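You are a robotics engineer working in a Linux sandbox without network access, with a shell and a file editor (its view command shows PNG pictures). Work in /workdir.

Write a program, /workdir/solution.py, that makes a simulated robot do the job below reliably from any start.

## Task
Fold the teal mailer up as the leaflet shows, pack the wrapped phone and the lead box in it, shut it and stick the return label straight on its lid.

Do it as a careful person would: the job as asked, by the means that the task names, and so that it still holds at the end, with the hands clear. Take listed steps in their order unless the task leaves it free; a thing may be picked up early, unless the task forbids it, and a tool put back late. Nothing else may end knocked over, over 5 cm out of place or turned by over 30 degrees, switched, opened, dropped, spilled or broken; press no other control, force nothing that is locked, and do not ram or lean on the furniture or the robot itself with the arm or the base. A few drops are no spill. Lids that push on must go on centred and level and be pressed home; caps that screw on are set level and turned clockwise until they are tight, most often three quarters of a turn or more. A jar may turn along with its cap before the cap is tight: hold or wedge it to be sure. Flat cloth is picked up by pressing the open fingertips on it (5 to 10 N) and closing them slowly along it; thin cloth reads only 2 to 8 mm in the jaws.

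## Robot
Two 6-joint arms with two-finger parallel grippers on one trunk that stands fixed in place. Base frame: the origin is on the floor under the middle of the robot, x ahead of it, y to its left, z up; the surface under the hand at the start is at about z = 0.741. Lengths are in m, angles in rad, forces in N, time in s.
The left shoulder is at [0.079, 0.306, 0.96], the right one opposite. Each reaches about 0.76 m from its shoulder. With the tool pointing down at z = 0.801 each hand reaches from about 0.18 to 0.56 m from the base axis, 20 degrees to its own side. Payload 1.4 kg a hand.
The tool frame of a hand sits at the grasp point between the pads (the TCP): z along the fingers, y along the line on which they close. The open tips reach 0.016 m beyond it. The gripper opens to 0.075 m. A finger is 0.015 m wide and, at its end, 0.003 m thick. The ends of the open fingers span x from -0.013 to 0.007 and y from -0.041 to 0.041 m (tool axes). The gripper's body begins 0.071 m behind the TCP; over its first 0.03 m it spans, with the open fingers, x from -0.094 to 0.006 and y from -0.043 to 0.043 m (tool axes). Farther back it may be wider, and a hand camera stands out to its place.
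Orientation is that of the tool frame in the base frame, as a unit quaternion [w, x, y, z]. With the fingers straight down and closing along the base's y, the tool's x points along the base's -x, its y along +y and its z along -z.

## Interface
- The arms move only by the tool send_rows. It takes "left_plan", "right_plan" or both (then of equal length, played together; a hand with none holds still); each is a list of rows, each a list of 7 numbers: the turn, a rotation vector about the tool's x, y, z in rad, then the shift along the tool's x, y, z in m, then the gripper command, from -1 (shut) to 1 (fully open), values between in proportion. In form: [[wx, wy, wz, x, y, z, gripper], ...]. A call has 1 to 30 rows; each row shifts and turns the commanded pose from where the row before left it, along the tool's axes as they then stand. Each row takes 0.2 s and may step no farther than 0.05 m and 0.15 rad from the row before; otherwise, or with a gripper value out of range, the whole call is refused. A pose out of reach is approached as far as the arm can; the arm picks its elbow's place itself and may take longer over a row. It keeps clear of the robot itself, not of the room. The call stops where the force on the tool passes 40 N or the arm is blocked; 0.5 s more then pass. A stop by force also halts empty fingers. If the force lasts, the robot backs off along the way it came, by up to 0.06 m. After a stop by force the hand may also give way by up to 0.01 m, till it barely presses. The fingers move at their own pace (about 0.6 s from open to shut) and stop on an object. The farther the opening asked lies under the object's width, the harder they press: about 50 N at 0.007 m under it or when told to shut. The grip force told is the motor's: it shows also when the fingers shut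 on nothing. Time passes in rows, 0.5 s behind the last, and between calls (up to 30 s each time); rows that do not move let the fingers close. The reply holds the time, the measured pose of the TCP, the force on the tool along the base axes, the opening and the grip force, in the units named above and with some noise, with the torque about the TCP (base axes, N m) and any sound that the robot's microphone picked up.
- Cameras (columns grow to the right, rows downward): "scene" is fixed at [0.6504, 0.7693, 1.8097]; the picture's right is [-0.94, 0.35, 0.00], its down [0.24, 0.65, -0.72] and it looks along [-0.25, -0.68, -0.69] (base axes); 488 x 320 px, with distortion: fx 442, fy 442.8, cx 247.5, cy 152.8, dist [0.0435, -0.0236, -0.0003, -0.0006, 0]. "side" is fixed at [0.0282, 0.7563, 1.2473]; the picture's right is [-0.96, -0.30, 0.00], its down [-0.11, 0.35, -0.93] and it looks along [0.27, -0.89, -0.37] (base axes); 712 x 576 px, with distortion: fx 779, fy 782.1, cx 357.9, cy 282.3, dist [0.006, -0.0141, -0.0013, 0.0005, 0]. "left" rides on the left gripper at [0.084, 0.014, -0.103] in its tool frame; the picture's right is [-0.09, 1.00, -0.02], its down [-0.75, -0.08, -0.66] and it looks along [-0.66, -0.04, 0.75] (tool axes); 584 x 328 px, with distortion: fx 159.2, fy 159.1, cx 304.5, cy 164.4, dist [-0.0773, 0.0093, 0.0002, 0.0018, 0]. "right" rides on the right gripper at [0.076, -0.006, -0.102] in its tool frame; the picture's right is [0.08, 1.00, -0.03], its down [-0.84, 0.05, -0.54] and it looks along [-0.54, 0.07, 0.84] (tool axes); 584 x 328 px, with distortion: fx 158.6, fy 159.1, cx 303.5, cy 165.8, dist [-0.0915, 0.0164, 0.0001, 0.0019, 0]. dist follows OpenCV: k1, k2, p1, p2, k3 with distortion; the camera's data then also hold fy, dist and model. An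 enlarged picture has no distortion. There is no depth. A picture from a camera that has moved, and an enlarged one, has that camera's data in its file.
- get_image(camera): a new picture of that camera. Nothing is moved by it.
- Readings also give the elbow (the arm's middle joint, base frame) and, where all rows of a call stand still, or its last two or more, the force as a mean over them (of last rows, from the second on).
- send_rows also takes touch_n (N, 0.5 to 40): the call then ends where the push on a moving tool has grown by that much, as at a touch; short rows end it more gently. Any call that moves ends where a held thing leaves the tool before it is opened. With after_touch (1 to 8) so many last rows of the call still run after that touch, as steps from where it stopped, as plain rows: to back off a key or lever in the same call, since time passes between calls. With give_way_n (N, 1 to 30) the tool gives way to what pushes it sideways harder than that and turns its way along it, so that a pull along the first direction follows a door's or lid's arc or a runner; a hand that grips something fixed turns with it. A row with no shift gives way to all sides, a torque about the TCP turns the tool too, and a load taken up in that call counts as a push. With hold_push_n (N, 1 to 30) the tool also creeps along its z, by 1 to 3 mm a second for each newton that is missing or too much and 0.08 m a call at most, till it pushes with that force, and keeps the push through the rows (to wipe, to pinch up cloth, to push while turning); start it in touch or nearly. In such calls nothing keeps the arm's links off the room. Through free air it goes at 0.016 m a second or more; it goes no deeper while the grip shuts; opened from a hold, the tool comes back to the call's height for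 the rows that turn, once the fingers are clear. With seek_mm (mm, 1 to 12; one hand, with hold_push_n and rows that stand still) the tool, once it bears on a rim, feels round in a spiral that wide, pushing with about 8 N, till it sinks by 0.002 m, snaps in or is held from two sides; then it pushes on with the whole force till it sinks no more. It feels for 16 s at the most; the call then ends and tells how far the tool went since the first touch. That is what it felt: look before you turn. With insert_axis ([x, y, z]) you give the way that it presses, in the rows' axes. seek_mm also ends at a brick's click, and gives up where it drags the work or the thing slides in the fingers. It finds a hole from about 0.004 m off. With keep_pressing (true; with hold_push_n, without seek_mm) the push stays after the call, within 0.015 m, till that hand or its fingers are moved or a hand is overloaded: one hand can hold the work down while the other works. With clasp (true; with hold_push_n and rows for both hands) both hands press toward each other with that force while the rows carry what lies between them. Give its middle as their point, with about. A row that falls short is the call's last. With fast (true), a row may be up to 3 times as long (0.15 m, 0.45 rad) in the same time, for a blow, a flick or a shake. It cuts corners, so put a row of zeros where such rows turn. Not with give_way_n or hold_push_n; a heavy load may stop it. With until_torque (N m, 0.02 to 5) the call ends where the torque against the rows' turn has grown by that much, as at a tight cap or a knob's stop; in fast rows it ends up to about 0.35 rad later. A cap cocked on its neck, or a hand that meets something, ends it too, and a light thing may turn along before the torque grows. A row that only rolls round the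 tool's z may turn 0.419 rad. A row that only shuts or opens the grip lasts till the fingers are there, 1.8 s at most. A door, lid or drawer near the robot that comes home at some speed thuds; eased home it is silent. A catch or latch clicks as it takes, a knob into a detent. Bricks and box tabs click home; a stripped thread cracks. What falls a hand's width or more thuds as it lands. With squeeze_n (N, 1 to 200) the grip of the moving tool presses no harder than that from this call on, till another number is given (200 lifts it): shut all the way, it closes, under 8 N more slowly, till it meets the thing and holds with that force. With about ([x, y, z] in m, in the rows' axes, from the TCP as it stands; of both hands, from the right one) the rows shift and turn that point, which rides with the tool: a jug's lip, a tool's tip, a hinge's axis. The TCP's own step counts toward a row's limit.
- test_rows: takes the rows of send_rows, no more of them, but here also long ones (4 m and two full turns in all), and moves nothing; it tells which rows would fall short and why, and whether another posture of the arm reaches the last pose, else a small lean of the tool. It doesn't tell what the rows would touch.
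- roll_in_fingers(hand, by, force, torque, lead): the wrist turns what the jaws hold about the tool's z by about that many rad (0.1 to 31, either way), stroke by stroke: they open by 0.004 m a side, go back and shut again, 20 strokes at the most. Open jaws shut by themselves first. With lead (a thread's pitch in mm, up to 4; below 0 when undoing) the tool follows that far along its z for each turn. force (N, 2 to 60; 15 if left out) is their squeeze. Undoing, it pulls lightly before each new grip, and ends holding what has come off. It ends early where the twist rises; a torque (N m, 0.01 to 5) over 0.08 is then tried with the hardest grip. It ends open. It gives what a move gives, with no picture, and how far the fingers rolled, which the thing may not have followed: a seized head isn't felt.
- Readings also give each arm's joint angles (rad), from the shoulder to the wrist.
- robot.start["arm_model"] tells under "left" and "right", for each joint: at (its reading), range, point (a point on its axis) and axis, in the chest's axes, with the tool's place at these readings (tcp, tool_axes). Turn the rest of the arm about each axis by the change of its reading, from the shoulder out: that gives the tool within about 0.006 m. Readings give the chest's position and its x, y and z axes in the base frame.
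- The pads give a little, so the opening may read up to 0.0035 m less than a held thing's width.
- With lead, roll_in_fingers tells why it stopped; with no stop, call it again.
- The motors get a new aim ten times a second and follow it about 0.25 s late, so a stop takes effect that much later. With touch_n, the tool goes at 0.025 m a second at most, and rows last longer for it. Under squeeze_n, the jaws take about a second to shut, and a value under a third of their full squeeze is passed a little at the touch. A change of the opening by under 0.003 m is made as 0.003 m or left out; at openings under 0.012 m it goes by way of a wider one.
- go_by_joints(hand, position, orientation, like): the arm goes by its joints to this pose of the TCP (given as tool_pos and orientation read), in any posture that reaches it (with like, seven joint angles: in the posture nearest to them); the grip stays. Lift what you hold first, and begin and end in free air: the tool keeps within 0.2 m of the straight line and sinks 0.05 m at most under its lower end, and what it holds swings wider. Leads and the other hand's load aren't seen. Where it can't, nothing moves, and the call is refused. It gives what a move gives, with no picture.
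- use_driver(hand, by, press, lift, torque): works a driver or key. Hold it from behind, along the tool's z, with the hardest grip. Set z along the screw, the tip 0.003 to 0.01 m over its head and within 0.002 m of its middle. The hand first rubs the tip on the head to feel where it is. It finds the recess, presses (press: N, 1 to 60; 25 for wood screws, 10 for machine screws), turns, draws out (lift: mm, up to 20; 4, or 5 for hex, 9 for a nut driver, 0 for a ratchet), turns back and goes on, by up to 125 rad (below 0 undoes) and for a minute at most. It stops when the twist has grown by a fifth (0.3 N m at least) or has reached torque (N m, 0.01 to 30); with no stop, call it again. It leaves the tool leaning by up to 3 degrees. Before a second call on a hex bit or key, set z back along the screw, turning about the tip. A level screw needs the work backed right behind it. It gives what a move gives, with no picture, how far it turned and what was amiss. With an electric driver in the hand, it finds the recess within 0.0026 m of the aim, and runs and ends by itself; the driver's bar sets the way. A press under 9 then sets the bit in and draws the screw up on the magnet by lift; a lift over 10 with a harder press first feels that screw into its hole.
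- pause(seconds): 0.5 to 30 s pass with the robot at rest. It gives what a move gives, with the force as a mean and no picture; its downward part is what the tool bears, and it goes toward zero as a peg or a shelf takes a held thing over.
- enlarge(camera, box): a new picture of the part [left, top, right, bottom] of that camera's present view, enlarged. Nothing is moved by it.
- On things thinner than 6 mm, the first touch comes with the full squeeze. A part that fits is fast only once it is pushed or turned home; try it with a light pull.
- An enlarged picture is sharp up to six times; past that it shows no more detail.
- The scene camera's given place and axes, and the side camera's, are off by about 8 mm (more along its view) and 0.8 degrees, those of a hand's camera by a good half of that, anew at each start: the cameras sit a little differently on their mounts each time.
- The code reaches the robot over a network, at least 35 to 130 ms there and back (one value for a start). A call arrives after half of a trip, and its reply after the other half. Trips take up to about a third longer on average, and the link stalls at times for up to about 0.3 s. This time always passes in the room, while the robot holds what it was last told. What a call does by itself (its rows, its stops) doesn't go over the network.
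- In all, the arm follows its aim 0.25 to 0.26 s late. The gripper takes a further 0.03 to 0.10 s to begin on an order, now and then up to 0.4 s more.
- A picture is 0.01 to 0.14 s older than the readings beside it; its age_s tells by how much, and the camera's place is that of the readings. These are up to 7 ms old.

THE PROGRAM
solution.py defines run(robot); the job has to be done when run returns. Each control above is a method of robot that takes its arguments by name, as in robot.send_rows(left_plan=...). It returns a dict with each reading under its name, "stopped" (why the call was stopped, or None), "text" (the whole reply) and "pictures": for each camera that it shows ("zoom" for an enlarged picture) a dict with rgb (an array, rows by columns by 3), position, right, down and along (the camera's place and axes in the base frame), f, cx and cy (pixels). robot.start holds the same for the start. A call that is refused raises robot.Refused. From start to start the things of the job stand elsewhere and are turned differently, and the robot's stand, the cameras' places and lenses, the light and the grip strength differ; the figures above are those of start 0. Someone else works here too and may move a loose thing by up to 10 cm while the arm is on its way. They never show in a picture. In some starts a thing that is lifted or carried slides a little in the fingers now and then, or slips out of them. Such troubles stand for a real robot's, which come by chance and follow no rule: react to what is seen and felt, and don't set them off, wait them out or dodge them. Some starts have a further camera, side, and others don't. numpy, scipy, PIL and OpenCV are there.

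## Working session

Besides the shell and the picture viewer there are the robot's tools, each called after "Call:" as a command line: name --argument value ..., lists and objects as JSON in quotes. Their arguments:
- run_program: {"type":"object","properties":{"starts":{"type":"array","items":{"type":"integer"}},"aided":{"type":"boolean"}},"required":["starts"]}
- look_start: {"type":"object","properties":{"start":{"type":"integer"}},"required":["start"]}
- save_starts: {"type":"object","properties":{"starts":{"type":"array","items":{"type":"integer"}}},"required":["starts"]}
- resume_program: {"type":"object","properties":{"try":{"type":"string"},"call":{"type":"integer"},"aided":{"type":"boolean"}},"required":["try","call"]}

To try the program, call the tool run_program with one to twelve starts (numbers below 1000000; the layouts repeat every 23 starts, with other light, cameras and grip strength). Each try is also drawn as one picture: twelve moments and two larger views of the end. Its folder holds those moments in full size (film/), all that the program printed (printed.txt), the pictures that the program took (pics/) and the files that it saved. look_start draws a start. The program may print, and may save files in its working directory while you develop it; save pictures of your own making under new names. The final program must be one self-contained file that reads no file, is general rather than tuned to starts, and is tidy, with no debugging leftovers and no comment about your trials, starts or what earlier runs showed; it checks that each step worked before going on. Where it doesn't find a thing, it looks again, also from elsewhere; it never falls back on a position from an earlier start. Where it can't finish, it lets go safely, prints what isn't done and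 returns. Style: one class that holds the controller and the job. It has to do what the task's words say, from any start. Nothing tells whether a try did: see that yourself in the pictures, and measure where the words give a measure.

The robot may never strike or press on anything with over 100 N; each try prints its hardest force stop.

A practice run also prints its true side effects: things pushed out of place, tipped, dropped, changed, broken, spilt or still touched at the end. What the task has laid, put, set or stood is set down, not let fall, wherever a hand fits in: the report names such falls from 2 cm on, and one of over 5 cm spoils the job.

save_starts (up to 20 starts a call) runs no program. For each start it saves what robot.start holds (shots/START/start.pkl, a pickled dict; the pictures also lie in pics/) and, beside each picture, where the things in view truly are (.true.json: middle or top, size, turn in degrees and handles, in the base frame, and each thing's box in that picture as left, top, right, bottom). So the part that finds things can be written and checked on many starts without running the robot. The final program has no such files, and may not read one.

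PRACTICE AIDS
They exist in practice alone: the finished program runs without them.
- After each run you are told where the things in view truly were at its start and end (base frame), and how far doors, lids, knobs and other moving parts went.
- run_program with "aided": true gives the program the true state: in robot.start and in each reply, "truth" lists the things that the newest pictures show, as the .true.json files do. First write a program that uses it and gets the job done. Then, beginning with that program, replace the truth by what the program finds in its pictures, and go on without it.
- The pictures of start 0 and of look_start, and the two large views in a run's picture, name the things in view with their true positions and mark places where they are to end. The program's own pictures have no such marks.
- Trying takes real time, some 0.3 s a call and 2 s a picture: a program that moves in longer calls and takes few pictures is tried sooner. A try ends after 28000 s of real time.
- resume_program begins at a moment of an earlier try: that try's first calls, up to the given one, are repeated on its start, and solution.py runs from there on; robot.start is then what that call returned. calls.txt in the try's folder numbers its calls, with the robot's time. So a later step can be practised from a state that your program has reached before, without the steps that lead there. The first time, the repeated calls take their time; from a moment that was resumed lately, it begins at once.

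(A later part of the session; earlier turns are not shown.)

```bash
cd /workdir/src; cat a_head.py b_ctl.py
```

```text
"""Fold the teal mailer, pack it, shut it and stick the return label on its lid.

Lengths are in mm and angles in degrees, except joint angles and rotation vectors (rad).
The mailer's frame lies in the middle of its base: u to the right, v toward the lid, w up.
A hand's pose is that of the point between its fingertips.
"""
import re
from collections import namedtuple
from contextlib import suppress
from itertools import product
from types import SimpleNamespace

import cv2
import numpy as np
from numpy.linalg import inv, norm
from scipy.optimize import least_squares
from scipy.spatial.transform import Rotation

# ---------------------------------------------------------------- geometry


def sin(degrees):
    return np.sin(np.radians(degrees))


def cos(degrees):
    return np.cos(np.radians(degrees))


def rot(vector):
    return cv2.Rodrigues(np.array(vector, float))[0]


def log(matrix):
    return Rotation.from_matrix(matrix).as_rotvec()


def rx(degrees):
    return rot([np.radians(degrees), 0, 0])


def ry(degrees):
    return rot([0, np.radians(degrees), 0])


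def rz(degrees):
    return rot([0, 0, np.radians(degrees)])


def pose(place=(0, 0, 0), axes=np.eye(3)):
    frame = np.eye(4)
    frame[:3, :3], frame[:3, 3] = axes, place
    return frame


def twist(six):
    return pose(six[:3], rot(six[3:6]))


def untwist(frame):
    return np.r_[frame[:3, 3], log(frame[:3, :3])]


def apply(frame, points):
    return np.asarray(points, float) @ frame[:3, :3].T + frame[:3, 3]


def squared(axes):
    """The rotation nearest to three rounded axes."""
    left, _, right = np.linalg.svd(np.array(axes, float).T)
    return left @ right


def heading(frame):
    return np.degrees(np.arctan2(frame[1, 0], frame[0, 0]))


def wrap(degrees, period=360):
    return (degrees + period / 2) % period - period / 2


def distance(first, second):
    """How far two poses on the table lie apart; a degree counts as 3 mm."""
    return max(norm((first - second)[:2, 3]), 3 * abs(heading(inv(first) @ second)))


def blend(first, second, share):
    turn = log(first[:3, :3].T @ second[:3, :3])
    return pose(first[:3, 3] + share * (second - first)[:3, 3], first[:3, :3] @ rot(share * turn))


def raised(frame, height):
    return pose((0, 0, height)) @ frame


def lattice(low, high, spacing):
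    return np.array(list(product(*[np.linspace(a, b, 1 + int(np.ceil((b - a) / spacing))) for a, b in zip(low, high)])))


def clearance(points, top, size):
    """How far points stay from a cuboid that is given by the pose of its top; below 0 inside it."""
    beyond = abs(apply(inv(top), points) + (0, 0, size[2] / 2)) - np.divide(size, 2)
    return (norm(np.maximum(beyond, 0), axis=1) + np.minimum(beyond.max(1), 0)).min()


def footprint(top, size):
    return apply(top, lattice((-size[0] / 2, -size[1] / 2, -size[2]), (size[0] / 2, size[1] / 2, -size[2]), 15))


# ---------------------------------------------------------------- the robot

HANDS = ("left", "right")
SIDE = {"left": -1, "right": 1}
OTHER = {"left": "right", "right": "left"}
JOINTS = [0, 1, 3, 4, 5, 6]
TIP = pose((0, 0, 16))
WRIST = (-44, 0, -182)
OPEN = 75
STAND = pose((0, 0, 850)), (286, 720, 850)  # the top and the size of what the arms stand on
STRETCHED = 0.55  # the elbow's angle where the arm is all but straight
DOWN = np.array([[0., -1, 0], [-1, 0, 0], [0, 0, -1]])  # in u, v, w: the camera toward the robot
STIFFNESS = np.array([80, 80, 80, 10, 10, 10]) * 1e3  # N mm / rad
DEAD_BAND = np.array([7, 19, 13, 12, 14, 13]) * 1e-3  # rad by which friction holds a joint back
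LAG = np.array([0, 0, 0, 0.45, 0.45, 0.45])  # rows by which the wrist trails the other joints
LINK_MASS = np.array([1.47, 0.98, 0.47, 0.4, 0.6])
# Usual size of an arm's errors: joint zeros, sag per N m, gear scale, backlash, camera mount.
ERROR_SIZE = np.array([[0.03] * 6, [0.003] * 3 + [0.02] * 3, [0.008] * 6, [0.002] * 6,
                       [4] * 3 + [0.008] * 3])

# Where a hand looks at the blank from to learn these errors: u, v, w, lean out, lean back, roll.
POSTURES = [(130, 60, 150, 20, 0, 0), (190, 20, 75, 10, 0, 30), (60, 40, 110, -5, 5, 0), (0, 70, 130, 10, 30, -15),
            (70, 110, 150, 35, 25, 10), (60, 50, 100, 55, 10, 0), (150, 70, 80, 50, -15, 20),
            (60, 70, 140, 35, -20, 70), (120, 60, 90, 10, 0, 95), (40, 40, 150, 10, 30, 80),
            (110, 20, 90, 25, 45, 60), (170, 60, 170, 25, 10, 40)]

FINGER = [(0, -6, 2.3), (-14, -18, 4.5), (-28, -30, 6.7), (-47, -47, 14), (-61, -70, 20), (-70, -98, 24)]  # z, x, thickness
FINGER = np.array([(x, y, z) for z in np.arange(0, -71, -3.5)
                   for edge, thick in [[np.interp(-z, -np.array(FINGER)[:, 0], np.array(FINGER)[:, k]) for k in (1, 2)]]
                   for x in np.linspace(edge, 6, 2 - int(edge / 10)) for y in (0, thick)])
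HAND_BODY = np.vstack([lattice((-98, -41, -108), (6, 41, -86), 25), lattice((-70, -26, -210), (-18, 26, -130), 26),
                       lattice((70, -25, -150), (103, 25, -112), 40)])

Aim = namedtuple("Aim", "pose gap push", defaults=(None, (0, 0, 0)))
View = namedtuple("View", "pose f centre rgb teal vote")

# ---------------------------------------------------------------- the mailer

CARD = 0.75  # half the card's thickness
EAR_FOLD = 77  # an ear that is folded less than this stands in the way of its side
Panel = namedtuple("Panel", "parent hinge outward outline")


def cut_blank():
    """The panels of the flat blank, parents first."""
    def across(half):
        return half + [(-u, v) for u, v in half[::-1]]

    def along(half):
        return half + [(u, -v) for u, v in half[::-1]]

    ear = [(88.5, 58.5), (135.8, 58.5), (140, 62.6), (140, 96.5), (114.8, 110.5), (88.5, 112.2)]
    wing = [(82.5, 116.6), (91, 117.7), (99.3, 121.5), (107.5, 128.1), (115.7, 136.9), (124, 148.6),
            (132.3, 162.6), (132.3, 201.3), (82.5, 219.3)]
    front = [(88.5, -56), (88.5, -113.6), (10.5, -113.6), (9, -108.5), (5.2, -104.5), (1, -103.2)]
    tuck = [(78.3, 224), (78.3, 255), (76.8, 263.3), (72.6, 270.1), (65.7, 274.7), (57.5, 276.3)]
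    panels = {
        "base": Panel(None, (0, 0), (0, 0), across([(90.8, -56), (90.8, 56)])),
        "front wall": Panel("base", (0, -56), (0, -1), across(front)),
        "back wall": Panel("base", (0, 56), (0, 1), across([(88.5, 56), (88.5, 114)])),
        "lid": Panel("back wall", (0, 114), (0, 1), across([(82.5, 114), (82.5, 224)])),
        "tuck flap": Panel("lid", (0, 224), (0, 1), across(tuck))}
    for side, sign in SIDE.items():
        for name, parent, outline in (
                ("front ear", "front wall", [(u, -v) for u, v in ear]),
                ("back ear", "back wall", ear),
                ("lid wing", "lid", wing),
                ("outer wall", "base", along([(90.8, 56.7), (148.7, 56.7)])),
                ("wall top", side + " outer wall", along([(148.7, 53.8), (153.6, 53.8)])),
                ("inner wall", side + " wall top", along([(153.6, 53.5), (209.4, 50.5)]))):
            outline = [(sign * u, v) for u, v in outline]
            panels[f"{side} {name}"] = Panel(parent, outline[0], (sign, 0), outline)
    return panels


PANELS = cut_blank()
NAMES = list(PANELS)


def panel_frames(folds):
    """For each panel, the motion that takes it from the flat blank to where the folds put it."""
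    frames = {None: np.eye(4)}
    for name, panel in PANELS.items():
        turn = rot(np.radians(folds.get(name, 0)) * np.array([panel.outward[1], -panel.outward[0], 0]))
        hinge = np.array([*panel.hinge, 0])
        frames[name] = frames[panel.parent] @ pose(hinge - turn @ hinge, turn)
    return np.array([frames[name] for name in NAMES])


def hangs_on(name, other):
    return name is not None and (name == other or hangs_on(PANELS[name].parent, other))


def draw_blank():
    chart = np.full((1200, 1200), 255, np.uint8)
    for index, panel in enumerate(PANELS.values()):
        cv2.fillPoly(chart, [np.int32(np.round(np.array(panel.outline) * 2 + 600))], index)
    return chart


CHART = draw_blank()
CARRIES = np.array([[hangs_on(name, other) for name in NAMES] for other in NAMES])


def panel_at(points):
    """The index of the panel at points of the flat blank, 255 beside it."""
    cell = np.clip(points[..., :2] * 2 + 600.5, 0, 1199).astype(int)
    return CHART[cell[..., 1], cell[..., 0]]


def sample_edges(spacing=5):
    """Points on the panels' outlines: place, tangent, outward normal, panel, hinge (0 if cut)."""
    rows = []
    for index, panel in enumerate(PANELS.values()):
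        corners = np.c_[panel.outline, np.zeros(len(panel.outline))]
        sense = np.sign(cv2.contourArea(np.float32(panel.outline), True))
        for start, end in zip(corners, np.roll(corners, -1, 0)):
            count = int(norm(end - start) / spacing)
            for k in range(count):
                place = start + (end - start) * (k + 0.5) / count
                tangent = (end - start) / norm(end - start)
                outward = sense * np.cross(tangent, [0, 0, 1])
                beyond = int(panel_at(place + outward))
                rows.append((place, tangent, outward, index, 0 if beyond == 255 else max(index, beyond)))
    return SimpleNamespace(**dict(zip(("place", "tangent", "outward", "panel", "hinge"),
                                      map(np.array, zip(*rows)))))


EDGES = sample_edges()


# ---------------------------------------------------------------- the loose things


def closing(image, size):
    return cv2.morphologyEx(image, cv2.MORPH_CLOSE, cv2.getStructuringElement(cv2.MORPH_ELLIPSE, (size, size)))


def pink(rgb):
    redness = (rgb[..., 0] - rgb[..., 1]) / (rgb[..., 0] + rgb[..., 1] + 60)
    redness -= np.median(np.r_[0, redness[(rgb.min(2) > 60) & (abs(redness) < 0.1)]])
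    return closing(np.uint8(redness > 0.6 * np.median(np.r_[0.15, redness[redness > 0.1]])), 25)


def printed(rgb):
    """Where there is print with something pale all round it."""
    paper = closing(rgb, 13) + 10
    level = paper[..., :2].min(2)
    even = cv2.erode(level, np.ones((7, 7))) > 0.8 * cv2.dilate(level, np.ones((7, 7)))
    pale = (level > 70) & (level > 0.72 * paper[..., :2].max(2))
    return closing(np.uint8(even & pale & (rgb[..., 0] + 10 < 0.92 * paper[..., 0])), 7)


def white(rgb):
    """Where it is paler than anything nearby, print aside, and something dark is not far."""
    level = closing(rgb.min(2), 21)
    palest, darkest = cv2.dilate(level, np.ones((41, 41))), cv2.erode(level, np.ones((81, 81)))
    return cv2.morphologyEx(np.uint8((level > 0.8 * palest) & (level > 1.7 * darkest + 10)), cv2.MORPH_OPEN,
                            cv2.getStructuringElement(cv2.MORPH_ELLIPSE, (17, 17)))


# A thing is known by a mark on its top: a test for the mark's pixels, and the mark's length and width.
Thing = namedtuple("Thing", "name size mark mark_size squeeze")
PHONE = Thing("wrapped phone", (138, 58, 17), pink, (141, 64), 20)
LEAD_BOX = Thing("lead box", (85, 45, 20), printed, (58, 17), 8)
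LABEL = Thing("return label", (90, 60, 75), white, (88, 58), 15)
LOW_CARRY, HIGH_CARRY = 35, 80  # how high a thing is carried: over the other one, over the mailer's walls
LABEL_SEAT = pose((20, 0, 57))  # on the shut mailer
# Where a hand looks for things from: x, y to its own side, height over their tops, lean out, lean back, roll.
LOOKOUTS = [(320, 170, 150, -25, 0, 90), (410, 250, 180, -25, 10, 105), (290, 350, 190, -5, 10, 105),
            (400, 290, 190, -10, 20, 45), (460, 300, 150, -25, 0, 75), (340, 270, 155, 10, 12, 0),
            (310, 140, 180, 20, -5, -90), (450, 130, 190, 10, 10, -90)]


class Unfinished(Exception):
    """A step of the job could not be done."""


class OutOfReach(Unfinished):
    """An arm cannot follow a path."""


class Disturbed(Unfinished):
    """A hand met something, or the mailer was moved while a hand was on its way to it."""


class Packer:
    """The controller of both arms, their sight, and the job."""

    def __init__(self, robot):
        self.robot = robot
        self.reply = robot.start
        self.clicks = 0
        self.arms = {}
        for hand in HANDS:
            self.set_up_arm(hand)
        self.box = pose((360, -40, 741), rz(-90))  # the mailer's pose; at first the middle of the search for it
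        self.bench = self.far_bench = None  # where it is folded, and where once its back wall is up
        self.folds = dict.fromkeys(NAMES, 0.0)
        self.places = {}

    # ------------------------------------------------------------ kinematics

    def set_up_arm(self, hand):
        model = self.reply["arm_model"][hand]
        chest = np.array(self.reply["chest position"])
        axes = np.array(model["axis"])[JOINTS]
        camera = self.robot.get_image(camera=hand)["pictures"][hand]
        self.arms[hand] = SimpleNamespace(
            zero=np.array(model["at"])[JOINTS], limits=np.array(model["range"])[JOINTS].T,
            points=1e3 * (np.array(model["point"])[JOINTS] + chest), axes=axes / norm(axes, axis=1)[:, None],
            tool=pose(1e3 * (model["tcp"] + chest), squared(model["tool_axes"])) @ TIP,
            mount=inv(self.read_pose(hand)) @ self.camera_pose(camera),
            lens=(camera["f"], np.array([camera["cx"], camera["cy"]]), np.array(camera["rgb"].shape[1::-1])),
            errors=np.zeros((5, 6)), base=np.eye(4), gap=OPEN, source=None)
        self.resync(hand)

    def read_pose(self, hand):
        w, x, y, z = self.reply[hand + "_orientation"]
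        axes = Rotation.from_quat([x, y, z, w]).as_matrix()
        return pose(1e3 * np.array(self.reply[hand + "_tool_pos"]), axes) @ TIP

    def read_joints(self, hand):
        return np.array(self.reply[hand + "_joint angles"])[JOINTS]

    def resync(self, hand):
        """Take the arm's measured state as the commanded one, as the robot does after a stop."""
        arm = self.arms[hand]
        arm.command, arm.joints, arm.sent = self.read_pose(hand), self.read_joints(hand), self.read_joints(hand)
        arm.sense, arm.push, arm.astray = np.zeros(6), np.zeros(3), False
        arm.goal = self.tip(hand)

    def chain(self, hand, joints):
        """The pose of an ideal arm's hand, and a point and the direction of each joint's axis."""
        arm = self.arms[hand]
        turn, shift, points, axes = np.eye(3), np.zeros(3), np.zeros((6, 3)), np.zeros((6, 3))
        for i in range(6):
            points[i], axes[i] = turn @ arm.points[i] + shift, turn @ arm.axes[i]
            turn = turn @ rot(arm.axes[i] * (joints[i] - arm.zero[i]))
            shift = points[i] - turn @ arm.points[i]
        return pose(shift, turn) @ arm.tool, points, axes

    def jacobian(self, hand, joints):
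        frame, points, axes = self.chain(hand, joints)
        return np.vstack([np.cross(axes, frame[:3, 3] - points).T, axes.T])

    def error_terms(self, hand, joints, sense):
        """What the joints' errors are proportional to: one, load, travel, way of the last move."""
        frame, points, axes = self.chain(hand, joints)
        centres = np.vstack([(points[1:-1] + points[2:]) / 2, apply(frame, (-40, 0, -106))])
        load = np.zeros(6)
        for i in range(1, 6):
            moment = LINK_MASS[i - 1:] @ (centres[i - 1:] - points[i])
            load[i] = 9.81e-3 * (axes[i, 1] * moment[0] - axes[i, 0] * moment[1])
        return np.array([np.ones(6), load, joints - self.arms[hand].zero, sense])

    def tip(self, hand, joints=None):
        """Where the hand truly is at these joint readings (the present ones if left out)."""
        arm = self.arms[hand]
        joints = self.read_joints(hand) if joints is None else joints
        offsets = (arm.errors[:4] * self.error_terms(hand, joints, arm.sense)).sum(0)
        return arm.base @ self.chain(hand, joints + offsets)[0]

    def rough_joints(self, hand, goal):
        mirror = np.array([1, SIDE[hand], 1])
        wrist = mirror * (apply(goal, WRIST) - self.arms[hand].points[0])
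        swing = np.arctan2(wrist[1], wrist[0])
        x, _, z = (mirror * goal[:3, :3].T) @ rot([0, 0, swing])
        pitch = np.arctan2(z[0], -z[2])
        level = -np.array([np.cos(pitch), 0, np.sin(pitch)])
        return [swing, 0.4, 2, np.pi - 2.4 - pitch, np.arccos(z[1]), np.arctan2(x @ np.cross(z, level), x @ level)]

    def solve(self, hand, goal, joints=None):
        """Joint readings that put the hand at a pose; at a joint's limit the orientation gives way."""
        arm = self.arms[hand]
        low, high = arm.limits[0] + 0.05, arm.limits[1] - 0.05
        low[2] = 0.7 * STRETCHED
        joints = np.clip(self.rough_joints(hand, goal) if joints is None else joints, low, high)
        weight = np.array([1, 1, 1, 30, 30, 30])
        for _ in range(30):
            now = self.tip(hand, joints)
            miss = weight * np.r_[(goal - now)[:3, 3], log(goal[:3, :3] @ now[:3, :3].T)]
            slope = weight[:, None] * self.jacobian(hand, joints)
            for _ in range(2):
                step = np.linalg.solve(slope.T @ slope + np.eye(6), slope.T @ miss)
                slope = slope * ~((joints <= low) & (step < 0) | (joints >= high) & (step > 0))
            joints = np.clip(joints + step / max(1, abs(step).max() / 0.4), low, high)
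            if abs(step).max() < 1e-3:
                break
        return joints

    @staticmethod
    def bulk(aim):
        """Points on a hand's fingers, body and camera."""
        finger = FINGER + (0, aim.gap / 2, 0)
        return apply(aim.pose, np.vstack([finger, finger * (1, -1, 1), HAND_BODY]))

    def shortfall(self, hand, goal, push=(0, 0, 0)):
        """By how many mm plus degrees a pose lies beyond easy reach, or too near the robot's stand."""
        joints = self.solve(hand, goal)
        miss = untwist(inv(goal) @ self.tip(hand, joints))
        frame, points, _ = self.chain(hand, joints + push @ self.jacobian(hand, joints)[:3] / STIFFNESS)
        cramped = max(0, 25 - clearance(apply(frame, HAND_BODY), *STAND), 78 - clearance(points[3:4], *STAND))
        return norm(miss[:3]) + np.degrees(norm(miss[3:]) + max(0, STRETCHED - joints[2])) + cramped

    # ------------------------------------------------------------ motion

    def call(self, control, **arguments):
        self.reply = getattr(self.robot, control)(**arguments)
        self.clicks += self.reply["text"].count("click")

    def move(self, hand, *aims, speed=100):
        self.move_both({hand: aims}, speed)

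    def move_both(self, paths, speed=100):
        """Take hands through aims on straight lines, in step; nothing moves if one of them is out of reach."""
        states = {hand: dict(vars(self.arms[hand])) for hand in paths}
        tracks = {hand: [] for hand in paths}
        try:
            for aims in zip(*paths.values()):
                legs = {hand: aim if isinstance(aim, Aim) else Aim(aim) for hand, aim in zip(paths, aims)}
                count = max(self.row_count(hand, aim, speed) for hand, aim in legs.items())
                for hand, aim in legs.items():
                    tracks[hand] += self.track(hand, aim, count)
        except OutOfReach:
            for hand, state in states.items():
                vars(self.arms[hand]).update(state)
            raise
        self.send({hand: self.commands(hand, track) for hand, track in tracks.items()})

    def row_count(self, hand, aim, speed):
        arm = self.arms[hand]
        change = untwist(inv(arm.goal) @ aim.pose)
        closing = 0 if aim.gap is None else abs(aim.gap - arm.gap)
        return int(np.ceil(max(0.5, norm(change[:3]) / (0.2 * speed), closing / min(20, 0.4 * speed),
                               norm(change[3:]) / min(0.13, 0.05 + speed / 2500), norm(aim.push - arm.push) / 4)))

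    def track(self, hand, aim, count):
        """Joints, their step, the extra command against friction and load, and the gap, row by row."""
        arm = self.arms[hand]
        start, first = arm.goal, arm.joints
        gap = arm.gap if aim.gap is None else aim.gap
        wide = norm(log(start[:3, :3].T @ aim.pose[:3, :3])) > 1.2
        last = self.solve(hand, aim.pose) if wide else None
        rows = []
        for share in np.arange(1, count + 1) / count:
            goal = blend(start, aim.pose, share)
            if wide and share < 1:
                goal[:3, :3] = self.tip(hand, first + share * (last - first))[:3, :3]
            step = self.solve(hand, goal, arm.joints) - arm.joints if not np.allclose(start, aim.pose) else np.zeros(6)
            arm.joints = arm.joints + step
            if norm((self.tip(hand, arm.joints) - goal)[:3, 3]) > 25:
                raise OutOfReach(f"a place is out of the {hand} arm's reach")
            arm.sense = np.clip(arm.sense + np.clip(step / 0.0015, -1.2, 1.2), -1, 1)
            push = arm.push + share * (aim.push - arm.push)
            extra = arm.sense * DEAD_BAND + push @ self.jacobian(hand, arm.joints)[:3] / STIFFNESS
            rows.append((arm.joints, step, extra, arm.gap + share * (gap - arm.gap)))
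        arm.goal, arm.gap, arm.push = aim.pose, gap, np.array(aim.push, float)
        return rows

    def commands(self, hand, track):
        """Commanded joints and gaps; the wrist is led by its lag, and each call is eased out."""
        rows = []
        for k, (joints, step, extra, gap) in enumerate(track):
            if k == len(track) - 1 or len(rows) % 30 == 28:
                rows += [(joints + extra - (0.3 - LAG * 2 / 3) * step, gap), (joints + extra, gap)]
            else:
                rows.append((joints + extra + LAG * (step + track[k + 1][1]) / 2, gap))
        return rows

    def send(self, plans):
        """Play commanded joints and gaps as rows; go on where a row falls short or a grip is lost."""
        rows, marks = {hand: [] for hand in plans}, []
        for index, steps in enumerate(zip(*plans.values())):
            starts, ends = {hand: self.arms[hand].command @ inv(TIP) for hand in plans}, {}
            for hand, (joints, _) in zip(plans, steps):
                low, high = self.arms[hand].limits
                self.arms[hand].sent = np.clip(joints, low + 0.015, high - 0.015)
                self.arms[hand].command = self.chain(hand, self.arms[hand].sent)[0]
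                ends[hand] = self.arms[hand].command @ inv(TIP)
            changes = [untwist(inv(starts[hand]) @ ends[hand]) for hand in plans]
            parts = 1 + int(max(max(norm(c[:3]) / 49, norm(c[3:]) / 0.149) for c in changes))
            stops = [{hand: blend(starts[hand], ends[hand], k / parts) for hand in plans} for k in range(parts + 1)]
            for before, after in zip(stops, stops[1:]):
                marks.append((index, after))
                for hand, (_, gap) in zip(plans, steps):
                    change = untwist(inv(before[hand]) @ after[hand])
                    rows[hand].append(np.r_[change[3:], change[:3] / 1e3, 2 * gap / OPEN - 1].clip(-1, 1).tolist())
        for k in range(0, len(marks), 30):
            self.call("send_rows", **{hand + "_plan": rows[hand][k:k + 30] for hand in plans})
            slip = re.search(r"row (\d+).*left the tool", self.reply["text"])
            short = re.search(r"(left|right) hand out of reach.*?row (\d+)", self.reply["text"])
            if slip:
                index, rest = marks[k + int(slip[1]) - 1][0], {}
                for hand, arm in self.arms.items():
                    arm.command = self.read_pose(hand)
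                    rest[hand] = plans.get(hand, [(arm.sent, arm.gap)] * (marks[-1][0] + 1))[index:]
                return self.send(rest)
            if self.reply["stopped"]:
                for hand in HANDS:
                    self.resync(hand)
                raise Disturbed("a hand met something")
            if short:
                index, reached = marks[k + int(short[2]) - 1]
                for hand in plans:
                    self.arms[hand].command, self.arms[hand].astray = reached[hand] @ TIP, True
                return self.send({hand: plan[index + 1:] for hand, plan in plans.items()})

    def settle(self, hand, tolerance=1.2):
        """Work off what friction has left between a free hand and its goal."""
        arm = self.arms[hand]
        trim = np.zeros(6)
        for _ in range(4):
            miss = arm.joints - self.read_joints(hand)
            if norm(self.jacobian(hand, arm.joints)[:3] @ miss) < tolerance:
                break
            sense = np.where(abs(miss) > 0.002, np.sign(miss), arm.sense)
            trim = np.where(sense == arm.sense, trim + 0.8 * miss * (abs(miss) > 0.002), 0).clip(-0.02, 0.02)
            arm.sense = sense
            self.send({hand: [(arm.joints + sense * DEAD_BAND + trim, arm.gap)] * 2})

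    def grip(self, hand, gap):
        arm = self.arms[hand]
        self.move(hand, Aim(arm.goal, gap, arm.push))

    def squeeze(self, hand, force, gap=0):
        """Close the fingers with a limited force."""
        self.arms[hand].gap = gap
        self.call("send_rows", **{hand + "_plan": [[0] * 6 + [2 * gap / OPEN - 1]] * 2}, squeeze_n=force)

    def release(self, hand, gap):
        self.squeeze(hand, 200, gap)
        self.arms[hand].source = None

    def opening(self, hand):
        return 1e3 * self.reply[hand + "_finger_gap"]

    def wait(self, seconds):
        self.call("pause", seconds=seconds)

    def at(self, hand, u, v, w, out=0, back=0, roll=0, gap=0, finger=0, push=(0, 0, 0)):
        """An aim in the mailer's frame, mirrored for the left hand, so that u runs to the hand's own side.

        The wrist leans by `out` to that side and by `back` toward the front; `roll` turns the camera
        to that side. The place is that of the outer (finger 1) or inner (-1) pad's end, or of their middle.
        """
        sign = SIDE[hand]
        frame = self.box @ pose((sign * u, v, w), ry(sign * out) @ rx(back) @ rz(sign * roll) @ DOWN)
        return Aim(frame @ pose((0, sign * finger * gap / 2, 0)), gap,
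                   self.box[:3, :3] @ np.multiply(push, (sign, 1, 1)))

    def recommand(self, hand):
        """Make the robot's commanded pose for a free hand the one reckoned here, if the two have parted."""
        arm = self.arms[hand]
        if not arm.astray and norm((self.tip(hand) - arm.goal)[:3, 3]) < 12:
            return
        self.note('astray', hand, arm.astray, (self.tip(hand) - arm.goal)[:3, 3])
        tool = arm.command @ inv(TIP)
        try:
            self.call("go_by_joints", hand=hand, like=np.insert(arm.sent, 2, 0).tolist(),
                      position=(tool[:3, 3] / 1e3).tolist(),
                      orientation=np.roll(Rotation.from_matrix(tool[:3, :3]).as_quat(), 1).tolist())
        except self.robot.Refused as why:
            self.note('refused', why)
            arm.command = self.chain(hand, self.read_joints(hand) + arm.sense * DEAD_BAND)[0]
        arm.astray = False

    def flight(self, start, aim, height):
        """The aims that lead up to a height over the table, across, and down to an aim."""
        over = [raised(frame, max(0, self.box[2, 3] + height - frame[2, 3])) for frame in (start, aim.pose)]
        return [Aim(over[0]), Aim(over[1], aim.gap), aim]

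    def fly(self, hand, aim, height):
        arm = self.arms[hand]
        aims = self.flight(arm.goal, aim, height)
        if not np.allclose(aims[0].pose, arm.goal) or arm.push.any():
            self.move(hand, aims[0], speed=200)
        self.recommand(hand)
        self.move(hand, *aims, speed=200)
        if arm.astray:
            self.recommand(hand)

    def passable(self, hand, aims):
        """Whether the robot finds that a hand would get through some aims; nothing moves."""
        arm = self.arms[hand]
        state = dict(vars(arm))
        try:
            track = [row for aim in aims for row in self.track(hand, aim, self.row_count(hand, aim, 200))]
        except OutOfReach:
            return False
        finally:
            vars(arm).update(state)
        stops = [arm.command] + [self.chain(hand, track[round(k)][0])[0] for k in np.linspace(0, len(track) - 1, 30)]
        changes = [untwist(TIP @ inv(before) @ after @ inv(TIP)) for before, after in zip(stops, stops[1:])]
        try:
            answer = self.robot.test_rows(**{hand + "_plan": [[*c[3:], *c[:3] / 1e3, 0] for c in changes]})["text"]
        except self.robot.Refused as why:
            self.note('refused', why)
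            return False
        self.note(answer[:150])
        return "every row is in reach" in answer

    def rest_pose(self, hand):
        sign = SIDE[hand]
        return pose((330, -30 - 290 * sign, self.box[2, 3] + 210), rz(-90) @ ry(20 * sign) @ rx(10) @ DOWN)

    def park(self, hand):
        self.fly(hand, Aim(self.rest_pose(hand)), 180)
```

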